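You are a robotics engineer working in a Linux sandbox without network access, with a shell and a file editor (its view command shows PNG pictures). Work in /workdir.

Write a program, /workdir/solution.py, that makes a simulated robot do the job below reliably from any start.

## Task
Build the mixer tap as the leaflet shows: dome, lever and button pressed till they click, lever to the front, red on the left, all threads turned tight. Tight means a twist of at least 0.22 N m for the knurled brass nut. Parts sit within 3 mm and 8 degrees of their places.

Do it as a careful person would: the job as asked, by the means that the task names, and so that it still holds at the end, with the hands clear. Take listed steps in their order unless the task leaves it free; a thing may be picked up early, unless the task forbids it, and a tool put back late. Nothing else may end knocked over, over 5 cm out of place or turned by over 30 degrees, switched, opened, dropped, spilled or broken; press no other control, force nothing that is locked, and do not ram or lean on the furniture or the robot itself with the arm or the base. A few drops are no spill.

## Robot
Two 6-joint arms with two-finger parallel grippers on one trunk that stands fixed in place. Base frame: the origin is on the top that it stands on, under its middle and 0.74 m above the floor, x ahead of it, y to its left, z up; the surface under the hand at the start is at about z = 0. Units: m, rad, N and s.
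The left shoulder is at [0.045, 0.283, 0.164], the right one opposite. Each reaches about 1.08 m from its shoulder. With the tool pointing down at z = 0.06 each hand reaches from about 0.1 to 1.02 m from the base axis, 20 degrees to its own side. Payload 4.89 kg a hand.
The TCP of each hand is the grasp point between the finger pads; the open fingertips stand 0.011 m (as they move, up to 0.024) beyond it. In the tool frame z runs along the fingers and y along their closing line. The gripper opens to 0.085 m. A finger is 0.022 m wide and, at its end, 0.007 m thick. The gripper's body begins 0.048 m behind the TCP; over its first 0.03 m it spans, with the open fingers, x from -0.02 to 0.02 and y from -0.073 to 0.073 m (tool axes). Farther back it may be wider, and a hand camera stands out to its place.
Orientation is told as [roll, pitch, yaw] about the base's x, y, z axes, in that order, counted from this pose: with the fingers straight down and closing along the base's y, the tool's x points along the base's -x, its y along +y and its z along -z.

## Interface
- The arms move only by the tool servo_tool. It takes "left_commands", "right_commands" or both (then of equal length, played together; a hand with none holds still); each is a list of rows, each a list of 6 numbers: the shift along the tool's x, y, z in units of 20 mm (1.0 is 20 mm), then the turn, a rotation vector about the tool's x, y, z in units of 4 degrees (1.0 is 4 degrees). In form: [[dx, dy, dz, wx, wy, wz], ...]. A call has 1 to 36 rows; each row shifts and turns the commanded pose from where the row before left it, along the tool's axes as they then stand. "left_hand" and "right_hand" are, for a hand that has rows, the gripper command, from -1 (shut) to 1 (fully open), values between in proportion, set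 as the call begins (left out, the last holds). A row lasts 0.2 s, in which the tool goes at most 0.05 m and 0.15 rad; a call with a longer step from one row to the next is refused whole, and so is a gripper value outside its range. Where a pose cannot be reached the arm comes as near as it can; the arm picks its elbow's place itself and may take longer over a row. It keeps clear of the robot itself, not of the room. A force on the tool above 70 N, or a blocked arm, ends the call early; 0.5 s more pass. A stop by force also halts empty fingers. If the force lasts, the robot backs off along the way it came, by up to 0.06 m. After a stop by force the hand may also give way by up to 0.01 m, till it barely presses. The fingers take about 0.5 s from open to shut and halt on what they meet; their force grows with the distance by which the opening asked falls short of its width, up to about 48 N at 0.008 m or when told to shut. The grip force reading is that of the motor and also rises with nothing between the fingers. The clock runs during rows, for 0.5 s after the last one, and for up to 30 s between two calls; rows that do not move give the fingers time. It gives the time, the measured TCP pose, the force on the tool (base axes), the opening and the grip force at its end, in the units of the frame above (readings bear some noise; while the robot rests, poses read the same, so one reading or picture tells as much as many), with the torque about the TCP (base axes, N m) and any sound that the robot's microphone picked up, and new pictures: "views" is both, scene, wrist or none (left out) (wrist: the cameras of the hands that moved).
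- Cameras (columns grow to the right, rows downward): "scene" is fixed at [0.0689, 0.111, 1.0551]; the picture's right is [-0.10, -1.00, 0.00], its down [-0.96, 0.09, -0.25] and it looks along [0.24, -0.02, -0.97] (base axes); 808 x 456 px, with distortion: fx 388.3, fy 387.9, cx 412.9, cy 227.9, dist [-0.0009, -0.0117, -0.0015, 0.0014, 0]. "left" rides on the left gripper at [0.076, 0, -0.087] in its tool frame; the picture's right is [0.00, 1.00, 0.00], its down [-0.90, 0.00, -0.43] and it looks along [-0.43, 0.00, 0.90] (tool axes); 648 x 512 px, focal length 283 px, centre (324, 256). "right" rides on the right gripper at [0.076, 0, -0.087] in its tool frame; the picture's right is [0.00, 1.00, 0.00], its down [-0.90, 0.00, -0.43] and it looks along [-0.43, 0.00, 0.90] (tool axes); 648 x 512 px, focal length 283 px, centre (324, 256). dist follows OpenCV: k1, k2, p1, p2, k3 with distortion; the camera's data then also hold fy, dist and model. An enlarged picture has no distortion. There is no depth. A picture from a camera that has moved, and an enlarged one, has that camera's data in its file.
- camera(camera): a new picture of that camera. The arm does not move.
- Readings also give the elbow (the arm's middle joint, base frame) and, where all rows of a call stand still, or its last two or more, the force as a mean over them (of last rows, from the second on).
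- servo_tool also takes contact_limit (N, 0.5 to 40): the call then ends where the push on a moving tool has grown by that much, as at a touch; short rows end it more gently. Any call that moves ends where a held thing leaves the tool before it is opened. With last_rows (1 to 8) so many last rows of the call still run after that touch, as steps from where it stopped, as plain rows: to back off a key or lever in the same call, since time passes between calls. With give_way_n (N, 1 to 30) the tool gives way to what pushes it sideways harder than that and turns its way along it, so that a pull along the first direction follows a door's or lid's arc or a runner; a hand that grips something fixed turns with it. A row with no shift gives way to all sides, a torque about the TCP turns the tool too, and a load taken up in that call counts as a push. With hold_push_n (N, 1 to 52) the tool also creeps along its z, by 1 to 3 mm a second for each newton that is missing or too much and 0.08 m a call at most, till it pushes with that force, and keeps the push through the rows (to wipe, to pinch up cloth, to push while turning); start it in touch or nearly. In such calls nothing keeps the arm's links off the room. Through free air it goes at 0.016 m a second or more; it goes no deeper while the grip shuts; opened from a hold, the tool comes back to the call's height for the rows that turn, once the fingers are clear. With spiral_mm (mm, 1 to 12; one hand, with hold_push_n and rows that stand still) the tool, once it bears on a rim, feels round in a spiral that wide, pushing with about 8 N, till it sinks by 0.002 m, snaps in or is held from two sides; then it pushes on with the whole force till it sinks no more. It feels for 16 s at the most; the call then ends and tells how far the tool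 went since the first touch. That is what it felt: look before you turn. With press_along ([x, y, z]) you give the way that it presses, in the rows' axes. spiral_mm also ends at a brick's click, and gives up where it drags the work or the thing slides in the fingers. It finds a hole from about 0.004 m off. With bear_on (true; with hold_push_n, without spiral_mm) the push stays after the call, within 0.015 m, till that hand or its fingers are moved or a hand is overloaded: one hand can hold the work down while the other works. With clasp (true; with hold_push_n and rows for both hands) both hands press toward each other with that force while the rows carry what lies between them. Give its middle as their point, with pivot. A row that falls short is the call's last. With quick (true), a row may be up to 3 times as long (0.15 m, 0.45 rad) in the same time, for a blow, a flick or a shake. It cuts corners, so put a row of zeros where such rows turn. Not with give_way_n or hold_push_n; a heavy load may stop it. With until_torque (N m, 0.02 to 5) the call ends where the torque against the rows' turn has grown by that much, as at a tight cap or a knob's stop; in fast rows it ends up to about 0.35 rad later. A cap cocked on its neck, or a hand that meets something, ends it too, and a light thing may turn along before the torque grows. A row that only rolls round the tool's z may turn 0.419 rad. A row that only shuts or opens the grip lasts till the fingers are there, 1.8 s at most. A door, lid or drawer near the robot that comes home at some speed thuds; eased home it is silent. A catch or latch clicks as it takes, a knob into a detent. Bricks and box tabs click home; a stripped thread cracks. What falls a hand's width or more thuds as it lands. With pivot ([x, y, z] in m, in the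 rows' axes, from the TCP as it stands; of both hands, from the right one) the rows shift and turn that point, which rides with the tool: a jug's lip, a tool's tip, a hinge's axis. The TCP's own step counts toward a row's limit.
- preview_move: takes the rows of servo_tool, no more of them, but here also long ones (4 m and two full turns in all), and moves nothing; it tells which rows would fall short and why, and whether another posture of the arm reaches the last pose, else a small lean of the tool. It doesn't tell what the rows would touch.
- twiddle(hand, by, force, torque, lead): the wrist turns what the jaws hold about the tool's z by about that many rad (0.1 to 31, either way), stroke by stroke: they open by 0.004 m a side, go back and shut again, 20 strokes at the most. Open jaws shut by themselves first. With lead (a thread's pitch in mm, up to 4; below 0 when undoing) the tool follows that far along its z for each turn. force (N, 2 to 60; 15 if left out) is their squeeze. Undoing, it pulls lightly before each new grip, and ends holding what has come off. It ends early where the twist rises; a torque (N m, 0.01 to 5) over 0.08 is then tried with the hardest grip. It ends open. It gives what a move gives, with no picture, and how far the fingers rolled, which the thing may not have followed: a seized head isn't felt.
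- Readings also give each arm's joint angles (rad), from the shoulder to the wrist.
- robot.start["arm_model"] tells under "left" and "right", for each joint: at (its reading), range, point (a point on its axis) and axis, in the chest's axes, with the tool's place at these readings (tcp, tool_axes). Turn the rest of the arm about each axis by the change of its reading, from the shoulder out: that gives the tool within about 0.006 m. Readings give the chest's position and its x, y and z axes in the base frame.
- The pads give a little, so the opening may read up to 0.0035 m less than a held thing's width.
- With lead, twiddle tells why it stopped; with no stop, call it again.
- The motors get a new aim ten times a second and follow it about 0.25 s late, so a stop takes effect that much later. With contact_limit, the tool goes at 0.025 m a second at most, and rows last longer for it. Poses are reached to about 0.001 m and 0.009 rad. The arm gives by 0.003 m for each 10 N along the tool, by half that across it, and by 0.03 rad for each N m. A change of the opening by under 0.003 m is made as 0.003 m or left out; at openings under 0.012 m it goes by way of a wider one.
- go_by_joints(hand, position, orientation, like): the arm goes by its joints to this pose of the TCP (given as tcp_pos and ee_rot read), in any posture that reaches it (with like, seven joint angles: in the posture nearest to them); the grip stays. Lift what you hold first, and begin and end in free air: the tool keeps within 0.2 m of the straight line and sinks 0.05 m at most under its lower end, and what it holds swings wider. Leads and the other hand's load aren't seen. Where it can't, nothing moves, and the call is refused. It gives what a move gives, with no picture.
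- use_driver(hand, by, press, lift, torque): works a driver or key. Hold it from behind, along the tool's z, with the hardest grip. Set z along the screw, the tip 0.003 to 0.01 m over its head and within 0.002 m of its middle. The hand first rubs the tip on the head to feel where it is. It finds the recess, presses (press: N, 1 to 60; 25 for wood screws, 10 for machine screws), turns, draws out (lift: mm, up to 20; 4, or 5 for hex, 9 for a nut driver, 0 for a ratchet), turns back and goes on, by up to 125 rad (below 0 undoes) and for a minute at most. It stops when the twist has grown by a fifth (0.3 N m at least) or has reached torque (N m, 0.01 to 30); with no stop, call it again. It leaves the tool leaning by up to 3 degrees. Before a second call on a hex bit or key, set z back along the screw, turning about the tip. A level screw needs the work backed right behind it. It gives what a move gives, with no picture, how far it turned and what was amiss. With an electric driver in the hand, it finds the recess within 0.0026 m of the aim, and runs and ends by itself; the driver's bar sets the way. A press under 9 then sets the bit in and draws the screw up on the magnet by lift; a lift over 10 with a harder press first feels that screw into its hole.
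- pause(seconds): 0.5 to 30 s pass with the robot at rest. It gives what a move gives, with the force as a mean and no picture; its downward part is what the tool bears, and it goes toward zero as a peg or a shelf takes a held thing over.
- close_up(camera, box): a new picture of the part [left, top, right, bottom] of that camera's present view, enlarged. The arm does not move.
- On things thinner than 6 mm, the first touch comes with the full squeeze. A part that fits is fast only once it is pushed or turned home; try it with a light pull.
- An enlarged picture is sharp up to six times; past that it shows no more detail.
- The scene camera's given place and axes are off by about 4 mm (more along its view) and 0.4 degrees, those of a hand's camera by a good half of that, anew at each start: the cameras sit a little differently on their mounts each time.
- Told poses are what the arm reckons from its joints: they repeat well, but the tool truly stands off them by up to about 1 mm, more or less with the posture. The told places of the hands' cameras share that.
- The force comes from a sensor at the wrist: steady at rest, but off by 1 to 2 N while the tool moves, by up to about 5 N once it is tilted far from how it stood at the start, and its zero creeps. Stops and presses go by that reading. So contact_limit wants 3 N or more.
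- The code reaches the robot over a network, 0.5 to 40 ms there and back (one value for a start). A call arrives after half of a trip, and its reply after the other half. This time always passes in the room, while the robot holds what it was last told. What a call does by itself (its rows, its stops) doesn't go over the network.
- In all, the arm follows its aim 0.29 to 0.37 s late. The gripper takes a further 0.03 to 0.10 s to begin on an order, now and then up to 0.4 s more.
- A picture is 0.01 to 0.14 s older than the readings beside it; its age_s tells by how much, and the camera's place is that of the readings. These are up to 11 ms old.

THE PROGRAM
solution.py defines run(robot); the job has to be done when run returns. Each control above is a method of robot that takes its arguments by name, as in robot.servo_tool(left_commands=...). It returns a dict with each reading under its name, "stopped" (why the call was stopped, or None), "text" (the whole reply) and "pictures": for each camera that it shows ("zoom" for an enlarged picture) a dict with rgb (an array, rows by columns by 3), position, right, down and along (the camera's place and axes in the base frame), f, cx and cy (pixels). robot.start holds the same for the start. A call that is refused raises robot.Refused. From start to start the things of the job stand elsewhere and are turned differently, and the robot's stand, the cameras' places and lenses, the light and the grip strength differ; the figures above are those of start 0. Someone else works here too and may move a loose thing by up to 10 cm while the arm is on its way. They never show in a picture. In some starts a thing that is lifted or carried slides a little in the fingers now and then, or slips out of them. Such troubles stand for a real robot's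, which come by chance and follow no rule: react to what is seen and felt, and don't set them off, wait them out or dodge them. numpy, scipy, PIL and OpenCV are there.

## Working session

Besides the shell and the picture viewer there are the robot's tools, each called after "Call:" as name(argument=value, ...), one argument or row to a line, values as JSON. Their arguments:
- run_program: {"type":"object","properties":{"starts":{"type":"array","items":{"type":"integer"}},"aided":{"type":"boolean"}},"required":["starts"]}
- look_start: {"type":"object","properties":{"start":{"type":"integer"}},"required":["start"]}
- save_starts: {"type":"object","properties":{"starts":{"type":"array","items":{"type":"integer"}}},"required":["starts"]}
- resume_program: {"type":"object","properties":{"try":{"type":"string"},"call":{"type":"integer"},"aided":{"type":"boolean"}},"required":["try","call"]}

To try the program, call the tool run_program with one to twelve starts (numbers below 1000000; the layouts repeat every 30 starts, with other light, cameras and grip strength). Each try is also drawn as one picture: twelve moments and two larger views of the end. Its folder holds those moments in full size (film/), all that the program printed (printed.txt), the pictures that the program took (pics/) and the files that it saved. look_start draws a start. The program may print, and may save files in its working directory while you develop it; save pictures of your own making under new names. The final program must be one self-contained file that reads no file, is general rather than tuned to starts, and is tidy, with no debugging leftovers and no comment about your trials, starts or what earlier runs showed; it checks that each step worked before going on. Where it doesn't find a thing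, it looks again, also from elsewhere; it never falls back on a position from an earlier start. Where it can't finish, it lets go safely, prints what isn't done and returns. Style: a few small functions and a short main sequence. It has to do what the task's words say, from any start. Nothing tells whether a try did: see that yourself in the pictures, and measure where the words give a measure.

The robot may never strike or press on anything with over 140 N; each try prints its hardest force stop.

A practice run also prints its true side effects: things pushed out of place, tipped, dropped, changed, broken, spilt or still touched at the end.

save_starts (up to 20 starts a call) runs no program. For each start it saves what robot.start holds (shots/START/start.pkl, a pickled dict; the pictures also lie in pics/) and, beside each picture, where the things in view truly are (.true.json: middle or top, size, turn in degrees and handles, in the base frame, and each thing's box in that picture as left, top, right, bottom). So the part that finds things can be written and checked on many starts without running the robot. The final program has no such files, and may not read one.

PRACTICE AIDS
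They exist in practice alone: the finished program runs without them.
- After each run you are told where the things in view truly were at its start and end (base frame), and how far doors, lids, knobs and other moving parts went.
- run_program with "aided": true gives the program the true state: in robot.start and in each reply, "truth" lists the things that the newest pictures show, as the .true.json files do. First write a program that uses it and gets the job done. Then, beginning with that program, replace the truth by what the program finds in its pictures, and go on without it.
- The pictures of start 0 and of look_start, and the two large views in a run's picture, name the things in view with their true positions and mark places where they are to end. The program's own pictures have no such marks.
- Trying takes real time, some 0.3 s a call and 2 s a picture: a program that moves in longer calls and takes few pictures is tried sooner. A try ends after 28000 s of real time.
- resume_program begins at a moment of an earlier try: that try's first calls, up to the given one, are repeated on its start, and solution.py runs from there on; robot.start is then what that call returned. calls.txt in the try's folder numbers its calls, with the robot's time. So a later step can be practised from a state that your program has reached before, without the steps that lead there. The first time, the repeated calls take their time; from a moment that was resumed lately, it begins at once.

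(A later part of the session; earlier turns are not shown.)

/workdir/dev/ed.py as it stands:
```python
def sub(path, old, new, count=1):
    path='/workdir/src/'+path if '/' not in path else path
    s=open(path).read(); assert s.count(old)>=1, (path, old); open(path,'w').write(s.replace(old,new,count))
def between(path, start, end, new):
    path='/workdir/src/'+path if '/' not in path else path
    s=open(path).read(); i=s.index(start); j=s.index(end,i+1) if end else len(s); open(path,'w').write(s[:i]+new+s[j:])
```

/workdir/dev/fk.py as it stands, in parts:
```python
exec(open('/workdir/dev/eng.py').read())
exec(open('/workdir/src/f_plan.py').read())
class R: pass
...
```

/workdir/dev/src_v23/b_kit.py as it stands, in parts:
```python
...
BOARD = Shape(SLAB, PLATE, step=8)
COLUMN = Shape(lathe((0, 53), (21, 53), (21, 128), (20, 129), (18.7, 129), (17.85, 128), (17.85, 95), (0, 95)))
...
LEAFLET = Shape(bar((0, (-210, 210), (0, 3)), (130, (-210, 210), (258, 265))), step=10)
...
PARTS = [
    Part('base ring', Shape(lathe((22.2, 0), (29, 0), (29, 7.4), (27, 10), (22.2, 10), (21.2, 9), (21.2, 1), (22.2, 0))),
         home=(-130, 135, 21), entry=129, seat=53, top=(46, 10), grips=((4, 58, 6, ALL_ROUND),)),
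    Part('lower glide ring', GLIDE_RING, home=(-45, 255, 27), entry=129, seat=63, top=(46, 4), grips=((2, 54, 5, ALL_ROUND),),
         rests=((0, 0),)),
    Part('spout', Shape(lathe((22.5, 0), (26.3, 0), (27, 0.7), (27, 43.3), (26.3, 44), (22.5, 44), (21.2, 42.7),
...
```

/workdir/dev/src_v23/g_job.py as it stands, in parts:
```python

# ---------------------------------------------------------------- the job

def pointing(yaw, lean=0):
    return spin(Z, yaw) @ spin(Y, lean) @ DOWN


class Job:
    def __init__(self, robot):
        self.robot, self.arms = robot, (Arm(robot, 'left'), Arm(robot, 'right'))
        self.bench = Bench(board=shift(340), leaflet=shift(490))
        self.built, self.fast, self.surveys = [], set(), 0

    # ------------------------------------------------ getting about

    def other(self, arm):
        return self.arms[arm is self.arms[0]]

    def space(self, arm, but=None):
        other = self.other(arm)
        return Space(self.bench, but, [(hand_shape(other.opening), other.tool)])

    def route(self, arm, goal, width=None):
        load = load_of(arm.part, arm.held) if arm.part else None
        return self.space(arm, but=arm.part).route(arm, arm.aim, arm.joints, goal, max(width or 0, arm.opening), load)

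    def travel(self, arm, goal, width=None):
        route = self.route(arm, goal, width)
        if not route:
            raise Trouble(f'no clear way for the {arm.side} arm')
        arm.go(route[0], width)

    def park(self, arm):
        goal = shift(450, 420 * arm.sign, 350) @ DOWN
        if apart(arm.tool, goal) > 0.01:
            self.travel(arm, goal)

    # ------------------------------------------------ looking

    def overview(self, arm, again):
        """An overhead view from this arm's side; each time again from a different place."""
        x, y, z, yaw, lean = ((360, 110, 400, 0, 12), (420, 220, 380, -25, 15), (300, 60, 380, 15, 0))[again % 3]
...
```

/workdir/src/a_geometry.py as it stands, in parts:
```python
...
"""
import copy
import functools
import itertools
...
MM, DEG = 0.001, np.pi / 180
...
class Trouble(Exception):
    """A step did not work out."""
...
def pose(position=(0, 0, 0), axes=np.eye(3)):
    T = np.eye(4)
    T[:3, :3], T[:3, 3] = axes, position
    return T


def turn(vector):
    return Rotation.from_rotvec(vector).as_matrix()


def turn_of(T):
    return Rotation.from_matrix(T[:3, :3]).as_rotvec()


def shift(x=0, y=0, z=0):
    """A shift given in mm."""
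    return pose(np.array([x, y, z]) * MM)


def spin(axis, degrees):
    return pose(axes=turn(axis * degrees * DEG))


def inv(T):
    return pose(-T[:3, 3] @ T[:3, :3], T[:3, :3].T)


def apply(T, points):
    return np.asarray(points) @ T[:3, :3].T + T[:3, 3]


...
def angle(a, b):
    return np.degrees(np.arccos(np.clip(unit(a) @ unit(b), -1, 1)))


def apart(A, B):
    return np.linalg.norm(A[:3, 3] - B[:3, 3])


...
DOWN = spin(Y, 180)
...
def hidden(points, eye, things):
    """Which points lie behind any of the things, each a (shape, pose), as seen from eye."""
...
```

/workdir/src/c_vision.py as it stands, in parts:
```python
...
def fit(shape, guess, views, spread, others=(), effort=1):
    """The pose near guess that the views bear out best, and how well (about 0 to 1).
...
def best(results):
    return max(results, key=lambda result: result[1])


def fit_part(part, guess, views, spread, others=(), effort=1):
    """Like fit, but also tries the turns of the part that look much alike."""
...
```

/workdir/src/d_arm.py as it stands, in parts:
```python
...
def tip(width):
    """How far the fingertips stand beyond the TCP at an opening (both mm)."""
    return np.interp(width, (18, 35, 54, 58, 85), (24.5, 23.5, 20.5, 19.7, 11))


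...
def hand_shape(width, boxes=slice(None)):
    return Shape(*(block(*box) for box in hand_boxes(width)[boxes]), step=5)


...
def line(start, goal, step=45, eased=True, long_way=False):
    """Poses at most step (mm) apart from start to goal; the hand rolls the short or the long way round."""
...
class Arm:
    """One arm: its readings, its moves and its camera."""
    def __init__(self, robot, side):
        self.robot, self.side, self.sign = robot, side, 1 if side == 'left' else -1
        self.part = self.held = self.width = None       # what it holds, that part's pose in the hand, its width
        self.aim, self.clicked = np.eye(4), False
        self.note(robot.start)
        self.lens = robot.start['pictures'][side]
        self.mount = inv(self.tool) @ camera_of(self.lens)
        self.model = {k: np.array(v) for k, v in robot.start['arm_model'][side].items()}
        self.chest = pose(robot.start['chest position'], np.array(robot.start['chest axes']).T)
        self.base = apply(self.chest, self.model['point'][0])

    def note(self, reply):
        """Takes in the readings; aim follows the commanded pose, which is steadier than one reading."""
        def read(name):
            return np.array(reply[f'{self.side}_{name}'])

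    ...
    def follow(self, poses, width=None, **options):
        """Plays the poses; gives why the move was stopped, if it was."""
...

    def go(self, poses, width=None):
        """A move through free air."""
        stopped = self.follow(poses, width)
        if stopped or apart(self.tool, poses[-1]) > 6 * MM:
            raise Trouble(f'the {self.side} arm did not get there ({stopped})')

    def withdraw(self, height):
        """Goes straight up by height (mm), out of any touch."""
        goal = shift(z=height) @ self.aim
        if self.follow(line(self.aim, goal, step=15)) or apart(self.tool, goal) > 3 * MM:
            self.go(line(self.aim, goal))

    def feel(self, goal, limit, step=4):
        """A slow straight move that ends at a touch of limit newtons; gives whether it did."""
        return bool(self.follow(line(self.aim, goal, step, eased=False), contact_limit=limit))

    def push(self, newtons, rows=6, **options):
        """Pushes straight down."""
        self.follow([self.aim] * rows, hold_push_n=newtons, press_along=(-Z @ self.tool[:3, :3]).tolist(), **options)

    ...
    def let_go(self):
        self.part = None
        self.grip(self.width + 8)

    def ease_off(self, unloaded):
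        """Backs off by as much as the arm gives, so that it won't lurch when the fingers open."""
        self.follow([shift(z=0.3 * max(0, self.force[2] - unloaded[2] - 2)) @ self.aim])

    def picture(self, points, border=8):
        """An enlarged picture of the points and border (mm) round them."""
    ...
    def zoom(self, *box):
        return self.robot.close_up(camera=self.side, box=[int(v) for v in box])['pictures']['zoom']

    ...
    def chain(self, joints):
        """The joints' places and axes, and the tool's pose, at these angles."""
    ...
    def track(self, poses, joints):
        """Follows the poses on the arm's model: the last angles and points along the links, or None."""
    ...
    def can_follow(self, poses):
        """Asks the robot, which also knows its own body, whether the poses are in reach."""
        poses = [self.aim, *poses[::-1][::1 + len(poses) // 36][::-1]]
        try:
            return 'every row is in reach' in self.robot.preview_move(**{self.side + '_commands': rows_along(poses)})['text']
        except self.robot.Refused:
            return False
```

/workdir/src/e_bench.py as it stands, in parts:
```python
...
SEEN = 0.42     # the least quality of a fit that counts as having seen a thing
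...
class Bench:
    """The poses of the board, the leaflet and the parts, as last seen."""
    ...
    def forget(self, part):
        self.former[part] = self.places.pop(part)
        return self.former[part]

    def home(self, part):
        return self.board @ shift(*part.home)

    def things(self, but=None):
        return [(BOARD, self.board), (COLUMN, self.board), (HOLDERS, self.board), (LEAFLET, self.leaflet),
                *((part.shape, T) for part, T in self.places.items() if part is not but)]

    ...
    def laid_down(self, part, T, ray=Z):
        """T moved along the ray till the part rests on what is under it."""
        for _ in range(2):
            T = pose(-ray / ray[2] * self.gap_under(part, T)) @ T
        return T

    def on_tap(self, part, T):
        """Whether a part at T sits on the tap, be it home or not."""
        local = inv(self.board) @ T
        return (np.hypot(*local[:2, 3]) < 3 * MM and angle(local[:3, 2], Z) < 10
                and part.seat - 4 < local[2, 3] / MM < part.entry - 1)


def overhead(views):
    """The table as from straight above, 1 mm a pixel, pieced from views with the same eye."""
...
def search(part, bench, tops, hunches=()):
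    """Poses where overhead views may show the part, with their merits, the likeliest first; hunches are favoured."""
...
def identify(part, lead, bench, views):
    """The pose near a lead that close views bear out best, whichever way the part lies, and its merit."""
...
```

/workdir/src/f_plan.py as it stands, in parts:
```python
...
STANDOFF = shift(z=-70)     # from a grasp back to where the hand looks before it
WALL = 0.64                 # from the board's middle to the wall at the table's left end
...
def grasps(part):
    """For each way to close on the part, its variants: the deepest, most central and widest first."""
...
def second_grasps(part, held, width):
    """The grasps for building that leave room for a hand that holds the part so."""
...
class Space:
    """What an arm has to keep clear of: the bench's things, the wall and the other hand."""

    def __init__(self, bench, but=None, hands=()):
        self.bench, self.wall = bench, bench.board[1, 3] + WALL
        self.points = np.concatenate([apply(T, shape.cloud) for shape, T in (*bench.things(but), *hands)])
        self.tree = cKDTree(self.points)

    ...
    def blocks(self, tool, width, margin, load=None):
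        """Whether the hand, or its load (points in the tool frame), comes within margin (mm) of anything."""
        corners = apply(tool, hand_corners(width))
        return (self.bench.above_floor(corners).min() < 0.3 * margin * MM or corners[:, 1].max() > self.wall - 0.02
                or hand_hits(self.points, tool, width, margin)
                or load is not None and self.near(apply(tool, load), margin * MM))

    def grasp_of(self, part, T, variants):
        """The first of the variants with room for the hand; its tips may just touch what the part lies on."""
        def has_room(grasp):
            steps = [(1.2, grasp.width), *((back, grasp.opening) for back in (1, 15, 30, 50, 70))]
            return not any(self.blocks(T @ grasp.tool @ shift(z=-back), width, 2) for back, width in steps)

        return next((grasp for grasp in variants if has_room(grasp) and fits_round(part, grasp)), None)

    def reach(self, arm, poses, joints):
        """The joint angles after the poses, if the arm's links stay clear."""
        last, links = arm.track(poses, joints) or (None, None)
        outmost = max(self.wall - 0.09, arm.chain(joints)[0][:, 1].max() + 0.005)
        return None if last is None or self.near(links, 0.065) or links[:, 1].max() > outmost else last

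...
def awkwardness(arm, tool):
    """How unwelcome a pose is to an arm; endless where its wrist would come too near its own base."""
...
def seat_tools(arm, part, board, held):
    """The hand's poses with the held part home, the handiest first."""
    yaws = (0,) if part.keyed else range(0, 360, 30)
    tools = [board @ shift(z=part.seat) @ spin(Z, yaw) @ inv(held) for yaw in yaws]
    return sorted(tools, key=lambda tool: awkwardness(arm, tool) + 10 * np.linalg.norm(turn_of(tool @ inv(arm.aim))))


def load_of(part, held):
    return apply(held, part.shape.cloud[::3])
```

```bash
cd /workdir; python - <<'E'
exec(open('dev/ed.py').read())
between('d_arm.py','''    def go(self''','''    def withdraw''','''    def go(self, poses, width=None):
        """A move through free air; backs off from whatever it meets."""
        way = [self.aim, *poses]
        stopped = self.follow(poses, width)
        if stopped:
            self.follow(line(self.aim, way[max(0, np.argmin([apart(self.tool, T) for T in way]) - 2)]))
        if stopped or apart(self.tool, poses[-1]) > 6 * MM:
            raise Trouble(f'the {self.side} arm did not get there ({stopped})')

''')
sub('d_arm.py',"self.aim, self.clicked = np.eye(4), False","self.aim, self.clicked, self.tries = np.eye(4), False, 0")
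sub('f_plan.py','''    def __init__(self, bench, but=None, hands=()):
        self.bench, self.wall = bench, bench.board[1, 3] + WALL
        self.points = np.concatenate([apply(T, shape.cloud) for shape, T in (*bench.things(but), *hands)])
''','''    def __init__(self, bench, but=None, more=()):
        self.bench, self.wall, self.things = bench, bench.board[1, 3] + WALL, [*bench.things(but), *more]
        self.points = np.concatenate([apply(T, shape.cloud) for shape, T in self.things])
''')
open('src/g_job.py','w').write('''

# ---------------------------------------------------------------- the job

def pointing(yaw, lean=0):
    return spin(Z, yaw) @ spin(Y, lean) @ DOWN


class Job:
    def __init__(self, robot):
        self.robot, self.arms = robot, (Arm(robot, 'left'), Arm(robot, 'right'))
        self.bench, self.random = Bench(board=shift(340), leaflet=shift(490)), np.random.default_rng(0)
        self.built, self.surveys, self.troubles = [], 0, 0
        self.efforts, self.fast = 0, False      # presses or turns spent on the newest part, and whether they took

    # ------------------------------------------------ getting about

    def other(self, arm):
        return self.arms[arm is self.arms[0]]

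    def holder(self, part):
        return next((arm for arm in self.arms if arm.part is part), None)

    def space(self, arm, but=None):
        other = self.other(arm)
        load = [(other.part.shape, other.tool @ other.held)] if other.part not in (None, but) else []
        return Space(self.bench, but, [(hand_shape(other.opening), other.tool), *load])

    def route(self, arm, goal, width=None):
        load = load_of(arm.part, arm.held) if arm.part else None
        return self.space(arm).route(arm, arm.aim, arm.joints, goal, max(width or 0, arm.opening), load)

    def travel(self, arm, *goals, width=None):
        """Goes to the first of the goals that there is a clear way to."""
        for goal in goals:
            route = self.route(arm, goal, width)
            if route and arm.can_follow(route[0]):
                return arm.go(route[0], width)
        raise Trouble(f'no clear way for the {arm.side} arm')

    def park(self, arm):
        goals = [shift(x, 330 * arm.sign, z) @ DOWN for x, z in ((450, 350), (400, 300), (500, 420))]
        if all(apart(arm.tool, goal) > 0.01 for goal in goals):
            self.travel(arm, *goals)

    # ------------------------------------------------ looking

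    def find_bench(self):
        """Finds the board and the leaflet behind it."""
        for again, arm in enumerate(self.arms * 3):
            self.park(self.other(arm))
            self.travel(arm, shift(360 + 20 * again, 80 * arm.sign, 420) @ pointing(0, 8 - 3 * again), width=85)
            views = [arm.view(self.robot.camera(camera=arm.side)['pictures'][arm.side])]
            board, quality = best(fit(BOARD, shift(340), views, (130, 150, 0, 0, 12), effort=k) for k in (2, 3))
            leaflet, seen = best(fit(LEAFLET, board @ shift(150), views, (45, 170, 0, 0, 12), effort=k) for k in (2, 3))
            if min(quality, seen) > SEEN:
                self.bench = Bench(board, leaflet)
                return
        raise Trouble('the board and the leaflet were not found')

    def calibrate(self, arm):
        """Finds how the camera sits on the hand, from several looks at the column's top; gives where that is."""
        top, cameras, seen = apply(self.bench.board, (0, 0, 0.129)), [], []
        self.park(self.other(arm))
        for yaw, lean, at in ((70, -25, (0, 0, 85)), (10, 0, (30, 0, 50)), (-30, 22, (30, 25, 100)),
                              (-90, -25, (0, -20, 85)), (-150, 0, (0, 0, 70))):
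            self.travel(arm, *(pose(top) @ pointing(yaw * arm.sign, k * lean) @ inv(shift(*at)) for k in (1, 0.5, 0)),
                        width=85)
            view = arm.view(arm.picture(top[None], border=32))
            T, quality = fit(COLUMN, self.bench.board, [view], (7, 7, 5, 0.3, 0), effort=2)
            if quality > SEEN:
                cameras.append(view.camera)
                seen.append(apply(inv(view.camera) @ T, (0, 0, 0.129)))
        if len(seen) < 3:
            raise Trouble(f'the {arm.side} camera does not show the column')

        def errors(x):
            misses = np.array([apply(inv(T @ pose(x[:3], turn(x[3:6]))), x[6:]) for T in cameras]) - seen
            return np.r_[np.ravel(misses / (0.25, 0.25, 0.5)), x[:3] / 2.5, x[3:6] / 4, (x[8] - 0.129) / 0.7] / MM

        x = least_squares(errors, np.r_[np.zeros(6), top], x_scale=MM, loss='soft_l1', f_scale=2).x
        arm.mount = arm.mount @ pose(x[:3], turn(x[3:6]))
        return x[6:] - (0, 0, 0.129)

    def set_up(self):
        self.find_bench()
        self.bench.board[:3, 3] = np.mean([self.calibrate(arm) for arm in self.arms], axis=0)
        self.bench.places = {part: self.bench.home(part) for part in PARTS}
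        self.survey()

    def overview(self, arm):
        """An overhead view from this arm's side; each survey takes it from another place."""
        places = np.roll(((360, 110, 400, 0, 12), (420, 220, 380, -25, 15), (300, 60, 380, 15, 0)), -self.surveys, 0)
        self.park(self.other(arm))
        self.travel(arm, *(shift(x, y * arm.sign, z) @ pointing(yaw * arm.sign, lean) for x, y, z, yaw, lean in places),
                    width=85)
        whole = self.robot.camera(camera=arm.side)['pictures'][arm.side]
        height, width = whole['rgb'].shape[:2]
        tiles = [arm.zoom(width * x, height * y, width * (x + 0.36), height * (y + 0.52))
                 for x in (0, 0.32, 0.64) for y in (0, 0.48)]
        return overhead([arm.view(picture) for picture in (whole, *tiles)])

    def survey(self, but=None):
        """Checks where the loose parts are and searches for those that have moved; gives the overhead views."""
        tops = [self.overview(arm) for arm in sorted(self.arms, key=lambda arm: abs(arm.tool[1, 3]))]
        bench, loose = self.bench, [part for part in PARTS if part not in (*self.built, but)]
        self.surveys += 1
        for part in [part for part in loose if part in bench.places]:
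            if fit(part.shape, bench.places[part], tops, (2, 2, 1, 1, 2 * part.keyed), bench.things(part))[1] < SEEN:
                bench.forget(part)
        for part in [part for part in loose if part not in bench.places]:
            T, quality = search(part, bench, tops)[0]
            if quality > SEEN:
                bench.places[part] = T
        return tops

    def close_views(self, part, T):
        """Enlarged views, from two sides, of a place where the part may be."""
        middle, radius = apply(T, part.shape.middle), part.shape.radius / MM
        for arm in sorted(self.arms, key=lambda arm: -arm.sign * middle[1]):
            views = []
            self.park(self.other(arm))
            for yaws in ((-100, -70, -130, -160), (20, 50, -10, 80)):
                goals = [pose(middle) @ pointing(yaw * arm.sign, lean) @ shift(z=-back - radius / 2)
                         for back in (100, 160) for lean in (-10, 15) for yaw in yaws]
                with contextlib.suppress(Trouble):
                    self.travel(arm, *(goal for goal in goals if awkwardness(arm, goal) < np.inf), width=85)
                    views.append(arm.view(arm.picture(middle[None], border=radius + 18)))
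            if views:
                break
        return views

    def find(self, part):
        """Looks all over the bench for a lost part, then closely at each place where it may be."""
        bench, tops, found = self.bench, self.survey(but=part), []
        hunches = [bench.former[part], bench.home(part),
                   *(bench.board @ shift(z=z) for z in np.arange(part.seat + 4, part.entry + 4, 24))]
        for lead, _ in search(part, bench, tops, hunches):
            views = self.close_views(part, lead)
            found.append(identify(part, lead, bench, views) if views else (lead, 0))
            if found[-1][1] > 1.2 * SEEN:
                break
        T, quality = best(found)
        if quality < 0.8 * SEEN:
            raise Trouble('it is not to be seen')
        bench.places[part] = T

    def views_of(self, arm, shape, T, border=8, tool=None):
        """Enlarged views of a thing at T: of its hub and, if it is long, of all of it."""
        hub = shape.cloud[shape.cloud[:, 0] > -0.03]
        return [arm.view(arm.picture(apply(T, points), border), tool)
                for points in ([hub] if len(hub) == len(shape.cloud) else [hub, shape.cloud])]

    def look(self, arm, part, T):
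        """Measures a part that is about at T from where the hand is."""
        T, quality = fit_part(part, T, self.views_of(arm, part.shape, T), (5, 5, 3, 5, 5 * part.keyed),
                              self.space(arm, but=part).things, effort=2)
        if quality < SEEN:
            raise Trouble('it is not where it was')
        return T

    def look_in_hand(self, arm):
        """Measures how the part sits in the fingers."""
        views = self.views_of(arm, arm.part.shape, arm.tool @ arm.held, border=10, tool=np.eye(4))
        held, quality = best(fit_part(arm.part, arm.held, views, spread, effort=effort) for spread, effort in (
            ((1.5, 0.7, 1.5, 2, 3 * arm.part.keyed), 1), ((6, 0.7, 6, 14, 12 * arm.part.keyed), 3)))
        if quality > 0.7 * SEEN:
            arm.held = held

    # ------------------------------------------------ picking up and putting back

    def pick_up(self, part):
        """Takes the part with the handiest grasp there is; after troubles, other grasps get their turn."""
        T, space, options = self.bench.places[part], Space(self.bench, but=part), []
        for variants in grasps(part):
            grasp = angle((T @ variants[0].tool)[:3, 2], -Z) < 50 and space.grasp_of(part, T, variants)
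            for arm in self.arms if grasp else ():
                cost = awkwardness(arm, T @ grasp.tool) + grasp.cost + 10 * apart(arm.tool, T)
                cost += 100 * (not grasp.for_building) + self.random.uniform(0, 5 * self.troubles)
                options.append((cost, arm, grasp, variants))
        for cost, arm, grasp, variants in sorted(options, key=lambda option: option[0]):
            usable = cost < np.inf and (grasp.for_building or second_grasps(part, inv(grasp.tool), grasp.width))
            if usable and self.approach(arm, part, T, grasp):
                self.take(arm, part, self.bench.forget(part), variants)
                return arm.withdraw(self.bench.lift(part, T))
        self.bench.forget(part)
        raise Trouble('no hand can get at it')

    def approach(self, arm, part, T, grasp):
        """Goes to a grasp's standoff, if the arm can also take the part and bring it to the tap; gives whether."""
        tool, held = T @ grasp.tool, inv(grasp.tool)
        space, lifted = Space(self.bench, but=part), shift(z=self.bench.lift(part, T)) @ tool
        onward = line(tool @ STANDOFF, tool) + line(tool, lifted)
        way, joints = self.route(arm, tool @ STANDOFF, grasp.opening) or (None, None)
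        joints = space.reach(arm, onward, joints) if way else None
        if joints is not None and grasp.for_building:
            goal = shift(z=part.entry - part.seat + 25) @ seat_tools(arm, part, self.bench.board, held)[0]
            _, joints = space.route(arm, lifted, joints, goal, grasp.width, load_of(part, held)) or (None, None)
        if joints is not None and not self.holder(part):
            self.park(self.other(arm))
        if joints is not None and arm.can_follow(way + onward):
            arm.go(way, grasp.opening)
            return True

    def take(self, arm, part, T, variants):
        """From the standoff: looks, moves in and shuts the fingers."""
        T = self.look(arm, part, T)
        grasp = self.space(arm, but=part).grasp_of(part, T, variants)
        if not grasp:
            raise Trouble('it lies differently than it seemed')
        tool = T @ grasp.tool
        arm.go(line(arm.aim, tool @ shift(z=-35)), grasp.opening)
        if not arm.feel(tool, limit=8) or apart(arm.tool, tool) < 1.5 * MM:
            arm.grip(0)
        if abs(arm.opening - grasp.width + 1) > 3.5:
            arm.grip(grasp.opening)
            arm.go(line(arm.aim, tool @ STANDOFF))
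            raise Trouble('the fingers missed it')
        arm.part, arm.width, arm.held, arm.tries = part, grasp.width, inv(arm.tool) @ T, 0

    def put_back(self, arm):
        """Sets the held part down on its holder, or else where it was taken from."""
        tools = [T @ inv(arm.held) for T in (self.bench.home(arm.part), self.bench.former[arm.part])]
        self.park(self.other(arm))
        self.travel(arm, *(shift(z=40) @ tool for tool in tools if angle(tool[:3, 2], -Z) < 55))
        arm.feel(shift(z=-41) @ arm.aim, limit=5)
        self.bench.places[arm.part] = arm.tool @ arm.held
        arm.let_go()
        arm.withdraw(40)

    # ------------------------------------------------ passing it from hand to hand

    def meetings(self, giver):
        """Poses of the giving hand, with the grasp for the other one, the handiest first."""
        taker, seconds, options = self.other(giver), second_grasps(giver.part, giver.held, giver.width), []
        for at, side, lean, roll in itertools.product(((0, 0, 260), (-60, 0, 330)), (0, 30, -30), (15, 45, 70, 90),
                                                      range(0, 360, 30)):
            tool = spin(Z, side) @ spin(X, -lean * giver.sign) @ pointing(roll)
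            tool = pose(self.bench.board[:3, 3]) @ shift(*at) @ pose(-apply(tool, giver.held[:3, 3])) @ tool
            for grasp in seconds:
                cost = sum(awkwardness(arm, T) ** 2 / 60 + 30 * abs(T[0, 2]) + 150 * max(0, arm.sign * T[1, 2])
                           for arm, T in ((giver, tool), (taker, tool @ giver.held @ grasp.tool)))
                options.append((cost + grasp.cost + 100 * tool[2, 3], tool, grasp))
        return [option[1:] for option in sorted(options, key=lambda option: option[0])[:200]]

    def hand_over(self, giver):
        """The other hand takes the part the right way round."""
        part, taker = giver.part, self.other(giver)
        self.park(taker)
        self.look_in_hand(giver)
        for tool, grasp in self.meetings(giver):
            route = self.route(giver, tool)
            if route and self.route(taker, tool @ giver.held @ grasp.tool @ STANDOFF) and giver.can_follow(route[0]):
                giver.go(route[0])
                if self.approach(taker, part, giver.tool @ giver.held, grasp):
                    self.take(taker, part, giver.tool @ giver.held, [grasp])
                    giver.let_go()
                    return giver.go(line(giver.aim, giver.aim @ STANDOFF))
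        raise Trouble('the hands cannot meet')

    # ------------------------------------------------ putting it on

    def mate(self, part):
        """The shape and pose of what a part is aimed at."""
        mate = next((other for other in PARTS if other.name == part.mate), None)
        if not mate:
            return COLUMN, self.bench.board
        return mate.shape, self.bench.board @ shift(z=mate.seat) @ spin(Z, self.bench.yaw(mate))

    def bring_over(self, arm):
        """Carries the part to beside and above the tap, where the camera sees past it to the mate."""
        def blindness(tool):
            return round(8 * hidden(apply(inv(tool), rim), arm.mount[:3, 3], blinds).mean())

        part, (shape, T) = arm.part, self.mate(arm.part)
        rim = apply(T, shape.points[shape.points[:, 2] > shape.points[:, 2].max() - 0.002])
        blinds = (part.shape, arm.held), (hand_shape(arm.opening), np.eye(4))
        self.park(self.other(arm))
        for seated in seat_tools(arm, part, self.bench.board, arm.held):
            tools = [shift(z=part.entry - part.seat + 45) @ seated @ shift(x, y)
                     for x, y in ((-25, 0), (-40, 0), (-25, 30), (-25, -30), (-55, 0), (-40, 45), (-40, -45))]
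            for tool in sorted(tools, key=blindness):
                route = self.route(arm, tool)
                if route and arm.can_follow(route[0] + line(tool, seated)):
                    return arm.go(route[0])
        raise Trouble('the hand cannot bring it to the tap')

    def aim_at_tap(self, arm):
        """Looks at the held part and at its mate; gives the hand's pose with the part home."""
        part, (shape, T) = arm.part, self.mate(arm.part)
        self.look_in_hand(arm)
        others = [thing for thing in self.bench.things() if thing[0] is not shape]
        T, quality = fit(shape, T, self.views_of(arm, shape, T), (4, 4, 1.5, 0.3, 3 * (shape is not COLUMN)),
                         [*others, (part.shape, arm.tool @ arm.held)], effort=2)
        if quality < 0.8 * SEEN:
            raise Trouble(f'the {part.mate} is not to be seen')
        axis = apply(T, (0, 0, shape.cloud[:, 2].max()))[:2]
        if shape is COLUMN:
            self.bench.board[:2, 3] = axis
        seat = pose((*axis, self.bench.board[2, 3]), turn(turn_of(T)[2] * Z)) @ shift(z=part.seat)
        if not part.keyed:
            seat = seat @ spin(Z, turn_of(inv(seat) @ arm.tool @ arm.held)[2] / DEG)
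        return seat @ inv(arm.held)

    def put_on(self, arm):
        """Brings the part down on the tap as far as the fingers can take it, and lets go."""
        def height():
            return apply(inv(self.bench.board), (arm.tool @ arm.held)[:3, 3])[2] / MM

        def at(z):
            return shift(z=z - part.seat) @ seated

        self.bring_over(arm)
        part, seated, space = arm.part, self.aim_at_tap(arm), Space(self.bench)
        self.start_afresh()
        arm.go(line(arm.aim, at(part.entry + 25)) + line(at(part.entry + 25), at(part.entry + 4), step=15))
        unloaded = arm.force
        if arm.feel(at(max(part.entry - 5, part.seat)), limit=7, step=1.5) and height() > part.entry - 2:
            arm.push(10, spiral_mm=3)
            if height() > part.entry - 2:
                arm.withdraw(25)
                raise Trouble('it does not go on')
            seated = shift(z=part.seat - height()) @ arm.aim
        lowest = next((z for z in np.arange(part.seat - 5, part.entry)
                       if not space.blocks(at(max(z, part.seat)), arm.width, 1)), part.entry)
        if lowest < height():
            arm.feel(at(lowest), limit=8 if part.name == 'nut' else 18, step=3)
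        arm.ease_off(unloaded)
        self.bench.places[part] = arm.tool @ arm.held
        arm.let_go()
        arm.withdraw(max(30, part.entry - height() + 10))

    # ------------------------------------------------ making it fast

    def inspect(self, arm, part):
        """Looks at a part on the tap; gives how far (mm) it stands above its seat."""
        bench, at = self.bench, self.bench.board @ shift(z=max(part.seat + part.top[1] / 2, 95))
        self.travel(arm, *(at @ pointing(yaw * arm.sign, -15) @ shift(z=-105) for yaw in (-40, -80, 0)), width=70)
        seat = bench.board @ shift(z=part.seat) @ spin(Z, bench.yaw(part))
        proud = max((bench.forget(part) - seat)[2, 3] / MM, 0)
        views = self.views_of(arm, part.shape, shift(z=proud / 2) @ seat, border=8 + proud / 2)
        T, quality = best(fit(part.shape, shift(z=z) @ seat, views, (1.5, 1.5, 1.2, 1.5, 4 * part.keyed), bench.things())
                          for z in np.arange(0, proud + 2, 2))
        if quality < SEEN:
            raise Trouble('it does not sit on the tap')
        bench.places[part] = T
        return (T - seat)[2, 3] / MM

    def upright_over(self, arm, part, height):
        """The pose of a hand pointing straight down with its TCP height (mm) over the part's foot."""
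        return pose(self.bench.places[part][:3, 3]) @ shift(z=height) @ pointing(-40 * arm.sign)

    def press(self, arm, part):
        """Presses the part home with the fingertips, no harder than it takes."""
        def proud():
            return (arm.tool - self.bench.board)[2, 3] / MM - tip(arm.opening) - top - part.seat

        opening, top = part.top
        touching, clear = self.upright_over(arm, part, top + tip(opening)), max(30, 150 - part.seat - top)
        self.travel(arm, shift(z=clear) @ touching, width=opening)
        arm.go(line(arm.aim, shift(z=5) @ touching))
        arm.feel(shift(z=-4) @ touching, limit=5, step=2)
        for newtons in (20, 35, 52):
            if not arm.clicked if part.clicks else newtons == 20 or proud() > 0.7:
                arm.push(newtons, rows=8)
        self.bench.places[part][2, 3] = self.bench.board[2, 3] + (part.seat + proud()) * MM
        arm.withdraw(clear)
        return not part.clicks

    def screw_tight(self, arm, part):
        """Turns the nut down till the twist says that it is tight; a second time, undoes it by a turn first."""
        grip = part.grips[0]
        tool = self.upright_over(arm, part, grip.frame[2, 3] / MM - grip.depth + 2 + tip(grip.width))
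        self.travel(arm, shift(z=40) @ tool, width=grip.width + 12)
        arm.feel(tool, limit=8)
        if self.efforts > 1:
            arm.note(self.robot.twiddle(hand=arm.side, by=-6.3, force=60, lead=-1.5))
        for _ in range(4):
            stopped = arm.note(self.robot.twiddle(hand=arm.side, by=12, force=30, torque=0.4, lead=1.5))['stopped']
            if stopped:
                break
        arm.withdraw(45)
        return 'twist' in str(stopped)

    def start_afresh(self):
        self.efforts, self.fast = 0, False
        for arm in self.arms:
            arm.clicked = False

    def secure(self, part):
        """Gives True if a part on the tap is home; else presses or screws it down, or takes it off again."""
        arm = min(self.arms, key=lambda arm: apart(arm.tool, self.bench.places[part]))
        self.park(self.other(arm))
        proud, clicked = self.inspect(arm, part), part.clicks and any(arm.clicked for arm in self.arms)
        askew = part.keyed and not clicked and abs(self.bench.yaw(part)) > 5
        if not askew and (proud < 3 if self.fast or clicked else proud < 1.8 and not part.clicks and part.name != 'nut'):
            return True
        if askew or self.efforts >= 2 and part.name != 'nut':
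            return self.pick_up(part)
        self.efforts += 1
        self.fast = (self.screw_tight if part.name == 'nut' else self.press)(arm, part)

    # ------------------------------------------------ one part from wherever it is to its place

    def advance(self, part):
        """Does the next thing that the part needs; gives True once it is home."""
        arm, T = self.holder(part), self.bench.places.get(part)
        if arm:
            arm.tries += 1
            from_above = angle(arm.held[:3, 2], -Z) < 45 and arm.width == part.grips[0].width
            return (self.put_back if arm.tries % 3 == 0 else self.put_on if from_above else self.hand_over)(arm)
        if T is None:
            return self.find(part)
        return self.secure(part) if self.bench.on_tap(part, T) else self.pick_up(part)

    def build(self, part):
        self.troubles = 0
        self.start_afresh()
        for _ in range(30):
            try:
                if self.advance(part):
                    return self.built.append(part)
            except (Trouble, self.robot.Refused) as trouble:
                print(f'{part.name}: {trouble}')
                self.troubles += 1
        raise Trouble(f'the {part.name} could not be fitted')

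    def finish(self):
        """Sets down whatever a hand still holds and takes both hands clear."""
        for arm in sorted(self.arms, key=lambda arm: bool(arm.part)):
            try:
                if arm.part:
                    self.put_back(arm)
                self.park(arm)
            except (Trouble, self.robot.Refused) as trouble:
                print(f'The {arm.side} hand stays where it is: {trouble}')


def run(robot):
    job = Job(robot)
    try:
        job.set_up()
        for part in PARTS:
            job.build(part)
        print('The tap is built.')
    except (Trouble, robot.Refused) as trouble:
        print(f'Stopped: {trouble}. Not done:', ', '.join(part.name for part in PARTS if part not in job.built))
    job.finish()
''')
sub('a_geometry.py','import copy\n','import contextlib\nimport copy\n')
sub('e_bench.py','''    def on_tap(self''','''    def yaw(self, part):
        """By how many degrees a part is turned away from the front."""
        return turn_of(inv(self.board) @ self.places[part])[2] / DEG

    def lift(self, part, T):
        """How far (mm) a part at T has to go straight up to be free of its holder or of the tap."""
        x, y, z = apply(inv(self.board), T[:3, 3]) / MM
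        return max(35, part.entry + 20 - z) if np.hypot(x, y) < 15 else 35

    def on_tap(self''')
E
```

```text
(no output)
```

```bash
cd /workdir; cat > dev/sim.py <<'E'
# kinematic dry run of the planning (no vision, no contacts)
import pickle,sys,time,glob,json,os
for f in sorted(glob.glob('/workdir/src/*.py')): exec(open(f).read())
np.set_printoptions(suppress=True,linewidth=200,precision=2)
BYNAME={p.name:p for p in PARTS}
STAT=dict(out=0,events=[])
class Fake:
    class Refused(Exception): pass
    def __init__(s,n): s.start=pickle.load(open(f'/workdir/shots/{n}/start.pkl','rb'))
    def preview_move(self,**k): return dict(text='every row is in reach')
    def twiddle(self,**k): return dict(stopped='twist')
def _follow(self,poses,width=None,**o):
    r=self.track(poses,self.joints)
    if r is None: STAT['events'].append('UNREACH'); raise Trouble('unreachable')
    self.joints=r[0]; STAT['out']=max(STAT['out'],r[1][:,1].max()); self.aim=self.tool=poses[-1]
    if width is not None: self.opening=width if width else (STAT.get('w',0)-1 if STAT.get('taking') else 0)
Arm.follow=_follow
_note=Arm.note
Arm.note=lambda s,r: _note(s,r) if 'text' in r else r
_g=Space.grasp_of
def _go(s,*a):
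    g=_g(s,*a)
    if g: STAT['w']=g.width; STAT['g']=g
    return g
Space.grasp_of=_go
_t=Job.take
def _take(s,arm,part,T,v):
    STAT['taking']=True
    try: _t(s,arm,part,T,v)
    finally: STAT['taking']=False
    g=STAT['g']; STAT['events'].append(f"{arm.side[0]}:w{g.width:.0f},c{g.cost:.0f},l{angle(arm.tool[:3,2],-Z):.0f}")
Job.take=_take
Job.look=lambda s,arm,part,T:T
Job.look_in_hand=lambda s,arm:None
def _aim(s,arm):
    part=arm.part; seat=s.bench.board@shift(z=part.seat)
    if not part.keyed: seat=seat@spin(Z,turn_of(inv(seat)@arm.tool@arm.held)[2]/DEG)
    return seat@inv(arm.held)
Job.aim_at_tap=_aim
def _inspect(s,arm,part):
    at=s.bench.board@shift(z=max(part.seat+part.top[1]/2,95))
    s.travel(arm,*(at@pointing(yaw*arm.sign,-15)@shift(z=-105) for yaw in(-40,-80,0)),width=70)
    s.bench.places[part]=s.bench.board@shift(z=part.seat)
    if s.efforts: arm.clicked=True
    return 0 if s.efforts else 5
Job.inspect=_inspect
class Lost(Exception): pass
def _find(s,part): raise Lost()
Job.find=_find
def truth(n):
    T={}
    for f in glob.glob(f'/workdir/shots/{n}/pics/*.true.json'):
        t=json.load(open(f)); t=t if isinstance(t,list) else t['things']
        for x in t: T[x['name']]=x
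    return T
def job_of(n):
    T=truth(n); job=Job(Fake(n))
    if 'tap kit board' in T: c=np.array(T['tap kit board']['centre'][:2])+(0.045,0)
    else: c=np.array(T['tap dome']['centre'][:2])-(0.06,-0.15)
    lf=T['tap leaflet']
    job.bench=b=Bench(pose((*c,0)),pose((*lf['centre'][:2],0))@spin(Z,lf['yaw']+90)@shift(-70))
    b.places={p:b.home(p) for p in PARTS}
    for name,p in(('tap cartridge',BYNAME['cartridge']),('tap spout',BYNAME['spout'])):
        if name not in T: continue
        t=T[name]; A=spin(Z,t['yaw']+90)@spin(X,90 if t['tilt']>45 else 0)
        m=(p.shape.cloud.min(0)+p.shape.cloud.max(0))/2; U=pose(t['centre'])@A@pose(-m)
        if apart(U,b.places[p])>0.01: b.places[p]=b.laid_down(p,U)
    b.former=dict(b.places)
    return job
E
cat > /tmp/a.py <<'E'
exec(open('/workdir/dev/sim.py').read())
for n in map(int,sys.argv[1:]):
    t=time.time(); job=job_of(n); STAT.update(out=0,events=[])
    try:
        for arm in job.arms:
            job.park(job.other(arm)); top=apply(job.bench.board,(0,0,.129))
            for yaw, lean, at in ((70, -25, (0, 0, 85)), (10, 0, (30, 0, 50)), (-30, 22, (30, 25, 100)),(-90, -25, (0, -20, 85)), (-150, 0, (0, 0, 70))):
                job.travel(arm, pose(top) @ pointing(yaw * arm.sign, lean) @ inv(shift(*at)),width=85)
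        for arm in job.arms[::-1]:
            job.park(job.other(arm)); job.travel(arm,shift(360,110*arm.sign,400)@pointing(0,12))
        for p in PARTS: job.build(p)
        job.finish(); r='ok'
    except (Lost,Trouble) as e: r=f'FAIL {len(job.built)} {e}'
    print(n,r,f"out {STAT['out']-job.bench.board[1,3]:.3f}",' '.join(STAT['events']),f'{time.time()-t:.0f}s',flush=True)
E
export OMP_NUM_THREADS=1 OPENBLAS_NUM_THREADS=1; (python /tmp/a.py 8 11 0 6 10 13 15 16 > /tmp/o1 2>&1 &  python /tmp/a.py 17 18 24 25 26 28 12 7 > /tmp/o2 2>&1; wait); cat /tmp/o1 /tmp/o2
```

```text
base ring: no hand can get at it
8 FAIL 0  out 0.484 r:w58,c0,l0 11s
base ring: no hand can get at it
11 FAIL 0  out 0.525 r:w58,c0,l0 9s
base ring: no hand can get at it
0 FAIL 0  out 0.517 l:w58,c0,l0 4s
base ring: no hand can get at it
6 FAIL 0  out 0.475 r:w58,c0,l0 11s
base ring: no hand can get at it
10 FAIL 0  out 0.518 l:w58,c0,l0 6s
base ring: no hand can get at it
13 FAIL 0  out 0.518 l:w58,c0,l0 6s
base ring: no hand can get at it
15 FAIL 0  out 0.484 l:w58,c0,l0 5s
base ring: no hand can get at it
16 FAIL 0  out 0.518 l:w58,c0,l0 5s
base ring: no hand can get at it
17 FAIL 0  out 0.423 l:w58,c0,l0 6s
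base ring: no hand can get at it
18 FAIL 0  out 0.457 l:w58,c0,l0 3s
base ring: no hand can get at it
24 FAIL 0  out 0.475 r:w58,c0,l0 11s
base ring: no hand can get at it
25 FAIL 0  out 0.423 l:w58,c0,l0 4s
base ring: no hand can get at it
26 FAIL 0  out 0.518 l:w58,c0,l0 6s
base ring: no hand can get at it
28 FAIL 0  out 0.475 r:w58,c0,l0 11s
base ring: no hand can get at it
12 FAIL 0  out 0.475 r:w58,c0,l0 10s
base ring: no hand can get at it
7 FAIL 0  out 0.524 l:w58,c0,l0 5s
```

```bash
cd /workdir; cat >> dev/sim.py <<'E'
_p=Job.put_on
def _put(s,arm):
    part=arm.part; _p(s,arm); z=(s.bench.places[part]-s.bench.board)[2,3]/MM-part.seat
    if z>0.5: STAT['events'].append(f'+{z:.0f}')
    s.bench.places[part]=s.bench.board@shift(z=part.seat)
Job.put_on=_put
E
export OMP_NUM_THREADS=1 OPENBLAS_NUM_THREADS=1; (python /tmp/a.py 8 11 0 6 10 13 15 16 > /tmp/o1 2>&1 &  python /tmp/a.py 17 18 24 25 26 28 12 7 > /tmp/o2 2>&1; wait); cat /tmp/o1 /tmp/o2
```

```text
base ring: no hand can get at it
8 FAIL 0  out 0.484 r:w58,c0,l0 +16 9s
base ring: no hand can get at it
11 FAIL 0  out 0.525 r:w58,c0,l0 +16 7s
base ring: no hand can get at it
0 FAIL 0  out 0.517 l:w58,c0,l0 +16 3s
base ring: no hand can get at it
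6 FAIL 0  out 0.475 r:w58,c0,l0 +16 9s
base ring: no hand can get at it
10 FAIL 0  out 0.518 l:w58,c0,l0 +16 5s
base ring: no hand can get at it
13 FAIL 0  out 0.518 l:w58,c0,l0 +16 5s
base ring: no hand can get at it
15 FAIL 0  out 0.484 l:w58,c0,l0 +16 5s
base ring: no hand can get at it
16 FAIL 0  out 0.518 l:w58,c0,l0 +16 5s
base ring: no hand can get at it
17 FAIL 0  out 0.423 l:w58,c0,l0 +16 5s
base ring: no hand can get at it
18 FAIL 0  out 0.457 l:w58,c0,l0 +16 3s
base ring: no hand can get at it
24 FAIL 0  out 0.475 r:w58,c0,l0 +16 9s
base ring: no hand can get at it
25 FAIL 0  out 0.423 l:w58,c0,l0 +16 4s
base ring: no hand can get at it
26 FAIL 0  out 0.518 l:w58,c0,l0 +16 5s
base ring: no hand can get at it
28 FAIL 0  out 0.475 r:w58,c0,l0 +16 9s
base ring: no hand can get at it
12 FAIL 0  out 0.475 r:w58,c0,l0 +16 9s
base ring: no hand can get at it
7 FAIL 0  out 0.524 l:w58,c0,l0 +16 5s
```

```bash
cd /workdir; python - <<'E'
exec(open('dev/ed.py').read())
sub('g_job.py',"(part.seat + proud()) * MM","(part.seat + max(0, proud())) * MM")
E
export OMP_NUM_THREADS=1 OPENBLAS_NUM_THREADS=1; (python /tmp/a.py 8 11 0 6 10 13 15 16 > /tmp/o1 2>&1 &  python /tmp/a.py 17 18 24 25 26 28 12 7 > /tmp/o2 2>&1; wait); cat /tmp/o1 /tmp/o2
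```

```text
8 ok out 0.549 r:w58,c0,l0 +16 l:w54,c0,l0 +6 l:w54,c0,l0 l:w54,c6,l12 +5 r:w9,c0,l0 r:w50,c0,l0 r:w57,c0,l0 r:w44,c0,l0 r:w18,c10,l12 51s
upper glide ring: the hand cannot bring it to the tap
upper glide ring: the hand cannot bring it to the tap
11 ok out 0.550 r:w58,c0,l0 +16 l:w54,c0,l0 +6 l:w54,c0,l0 l:w54,c6,l12 l:w54,c6,l12 +5 r:w9,c0,l0 r:w50,c0,l0 r:w57,c0,l0 r:w44,c0,l0 r:w18,c10,l12 113s
0 ok out 0.517 l:w58,c0,l0 +16 l:w54,c0,l0 +6 l:w54,c0,l0 l:w54,c6,l12 +5 l:w9,c0,l0 r:w50,c0,l0 r:w57,c0,l0 r:w44,c0,l0 r:w18,c0,l0 35s
6 ok out 0.548 r:w58,c0,l0 +16 l:w54,c0,l0 +6 r:w54,c0,l0 l:w54,c0,l0 +4 l:w9,c0,l0 r:w50,c0,l0 r:w57,c0,l0 r:w44,c0,l0 r:w18,c10,l12 46s
10 ok out 0.518 l:w58,c0,l0 +16 l:w54,c0,l0 +6 l:w54,c0,l0 l:w54,c6,l12 +5 r:w35,c0,l6 l:w9,c10,l39 r:w50,c0,l0 r:w57,c0,l0 r:w44,c0,l0 r:w18,c0,l0 31s
13 ok out 0.518 l:w58,c0,l0 +16 l:w54,c0,l0 +6 l:w54,c0,l0 l:w54,c6,l12 +5 r:w35,c0,l6 l:w9,c10,l27 r:w50,c0,l0 r:w57,c0,l0 r:w44,c0,l0 r:w18,c0,l0 32s
15 ok out 0.484 l:w58,c0,l0 +16 l:w54,c0,l0 +6 l:w54,c0,l0 l:w54,c0,l0 +4 r:w35,c0,l6 l:w9,c10,l39 r:w50,c0,l0 r:w57,c0,l0 r:w44,c0,l0 r:w18,c0,l0 30s
16 ok out 0.518 l:w58,c0,l0 +16 l:w54,c0,l0 +6 l:w54,c0,l0 l:w54,c6,l12 +5 r:w35,c0,l6 l:w9,c10,l27 r:w50,c0,l0 r:w57,c0,l0 r:w44,c0,l0 r:w18,c0,l0 31s
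17 ok out 0.440 l:w58,c0,l0 +16 l:w54,c0,l0 +6 l:w54,c0,l0 l:w54,c6,l12 +5 l:w35,c0,l6 r:w9,c10,l27 r:w50,c0,l0 r:w57,c0,l0 r:w44,c0,l0 r:w18,c0,l0 34s
18 ok out 0.457 l:w58,c0,l0 +16 l:w54,c0,l0 +6 l:w54,c0,l0 l:w54,c6,l12 +5 l:w9,c0,l0 r:w50,c0,l0 r:w57,c0,l0 r:w44,c0,l0 r:w18,c0,l0 40s
24 ok out 0.549 r:w58,c0,l0 +16 l:w54,c0,l0 +6 l:w54,c0,l0 l:w54,c0,l0 +4 l:w9,c0,l0 r:w50,c0,l0 r:w57,c0,l0 r:w44,c0,l0 r:w18,c10,l12 47s
25 ok out 0.444 l:w58,c0,l0 +16 l:w54,c0,l0 +6 l:w54,c0,l0 l:w54,c6,l12 +5 r:w9,c0,l0 r:w50,c0,l0 r:w57,c0,l0 r:w44,c0,l0 r:w18,c0,l0 43s
26 ok out 0.534 l:w58,c0,l0 +16 l:w54,c0,l0 +6 l:w54,c0,l0 l:w54,c6,l12 +5 l:w35,c0,l6 r:w9,c10,l27 r:w50,c0,l0 r:w57,c0,l0 r:w44,c0,l0 r:w18,c0,l0 30s
28 ok out 0.550 r:w58,c0,l0 +16 l:w54,c0,l0 +6 l:w54,c0,l0 l:w54,c0,l0 +4 r:w9,c0,l0 r:w50,c0,l0 r:w57,c0,l0 r:w44,c0,l0 r:w18,c10,l12 35s
12 ok out 0.549 r:w58,c0,l0 +16 l:w54,c0,l0 +6 l:w54,c0,l0 l:w54,c0,l0 +4 r:w9,c10,l12 r:w50,c0,l0 r:w57,c0,l0 r:w44,c0,l0 r:w18,c10,l12 44s
7 ok out 0.524 l:w58,c0,l0 +16 l:w54,c0,l0 +6 l:w54,c0,l0 l:w54,c0,l0 +4 r:w9,c0,l0 r:w50,c0,l0 r:w57,c0,l0 r:w44,c0,l0 r:w18,c0,l0 44s
```

```bash
cd /workdir; cat > /tmp/b.py <<'E'
exec(open('/workdir/dev/sim.py').read())
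WALL=1
for n in (11,6,8):
    job=job_of(n); L=job.arms[0]; job.park(job.arms[1])
    for name in('base ring','lower glide ring','upper glide ring'):
        p=BYNAME[name]; P=job.bench.places[p][:3,3]
        for lean in (0,24):
          out=[]
          for z in (0,70,150):
            g=pose(P)@shift(z=20+z)@spin(X,-lean)@pointing(-40)
            r=L.track(line(L.aim,g),L.joints)
            c=L.chain(r[0])[0] if r else None
            out.append(None if c is None else (round((c[3,1]-job.bench.board[1,3])*1e3),round((c[4,1]-job.bench.board[1,3])*1e3),c[3,0].round(2),c[3,2].round(2)))
          print(n,name,P,lean,out)
E
python /tmp/b.py | sed 's/np.float64//g'; grep -c "leant\|hardest" runs/023_start{11,6,7}/log.txt
```

```text
11 base ring [0.26 0.06 0.02] 0 [(465, 296, (0.09), (0.59)), (510, 296, (0.04), (0.59)), (543, 296, (0.0), (0.58))]
11 base ring [0.26 0.06 0.02] 24 [(483, 392, (0.08), (0.59)), (533, 392, (-0.01), (0.58)), (568, 392, (-0.07), (0.56))]
11 lower glide ring [0.34 0.17 0.03] 0 [(495, 408, (0.05), (0.59)), (519, 408, (-0.01), (0.58)), (535, 408, (-0.06), (0.57))]
11 lower glide ring [0.34 0.17 0.03] 24 [(495, 485, (0.02), (0.59)), (499, 484, (-0.07), (0.57)), (501, 484, (-0.12), (0.55))]
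11 upper glide ring [0.25 0.17 0.03] 0 [(531, 413, (-0.02), (0.58)), (564, 413, (-0.08), (0.56)), (583, 413, (-0.12), (0.54))]
11 upper glide ring [0.25 0.17 0.03] 24 [(504, 486, (-0.1), (0.56)), (510, 486, (-0.19), (0.51)), (513, 486, (-0.23), (0.48))]
6 base ring [0.2  0.11 0.02] 0 [(463, 296, (0.04), (0.59)), (514, 296, (-0.02), (0.58)), (547, 296, (-0.06), (0.56))]
6 base ring [0.2  0.11 0.02] 24 [(474, 390, (-0.01), (0.58)), (526, 390, (-0.12), (0.54)), (550, 390, (-0.17), (0.51))]
6 lower glide ring [0.29 0.23 0.03] 0 [(466, 402, (-0.03), (0.58)), (484, 402, (-0.11), (0.55)), (494, 402, (-0.15), (0.53))]
6 lower glide ring [0.29 0.23 0.03] 24 [(416, 462, (-0.1), (0.56)), (403, 462, (-0.18), (0.51)), (398, 462, (-0.21), (0.49))]
6 upper glide ring [0.2  0.23 0.03] 0 [(515, 409, (-0.13), (0.54)), (537, 409, (-0.19), (0.49)), (545, 409, (-0.21), (0.47))]
6 upper glide ring [0.2  0.23 0.03] 24 [None, (334, 446, (-0.31), (0.35)), (337, 446, (-0.3), (0.36))]
8 base ring [0.15 0.11 0.02] 0 [(482, 294, (0.02), (0.59)), (541, 294, (-0.03), (0.57)), (576, 294, (-0.06), (0.55))]
8 base ring [0.15 0.11 0.02] 24 [None, (567, 393, (-0.14), (0.52)), (593, 393, (-0.18), (0.48))]
8 lower glide ring [0.24 0.23 0.03] 0 [(488, 405, (-0.09), (0.56)), (510, 405, (-0.16), (0.52)), (519, 405, (-0.19), (0.5))]
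8 lower glide ring [0.24 0.23 0.03] 24 [None, (374, 455, (-0.26), (0.44)), (371, 455, (-0.27), (0.42))]
8 upper glide ring [0.15 0.23 0.03] 0 [(562, 413, (-0.18), (0.5)), (584, 413, (-0.22), (0.45)), (589, 413, (-0.23), (0.44))]
8 upper glide ring [0.15 0.23 0.03] 24 [None, (205, 401, (-0.29), (0.18)), (214, 402, (-0.28), (0.25))]
runs/023_start11/log.txt:0
runs/023_start6/log.txt:0
runs/023_start7/log.txt:0
```

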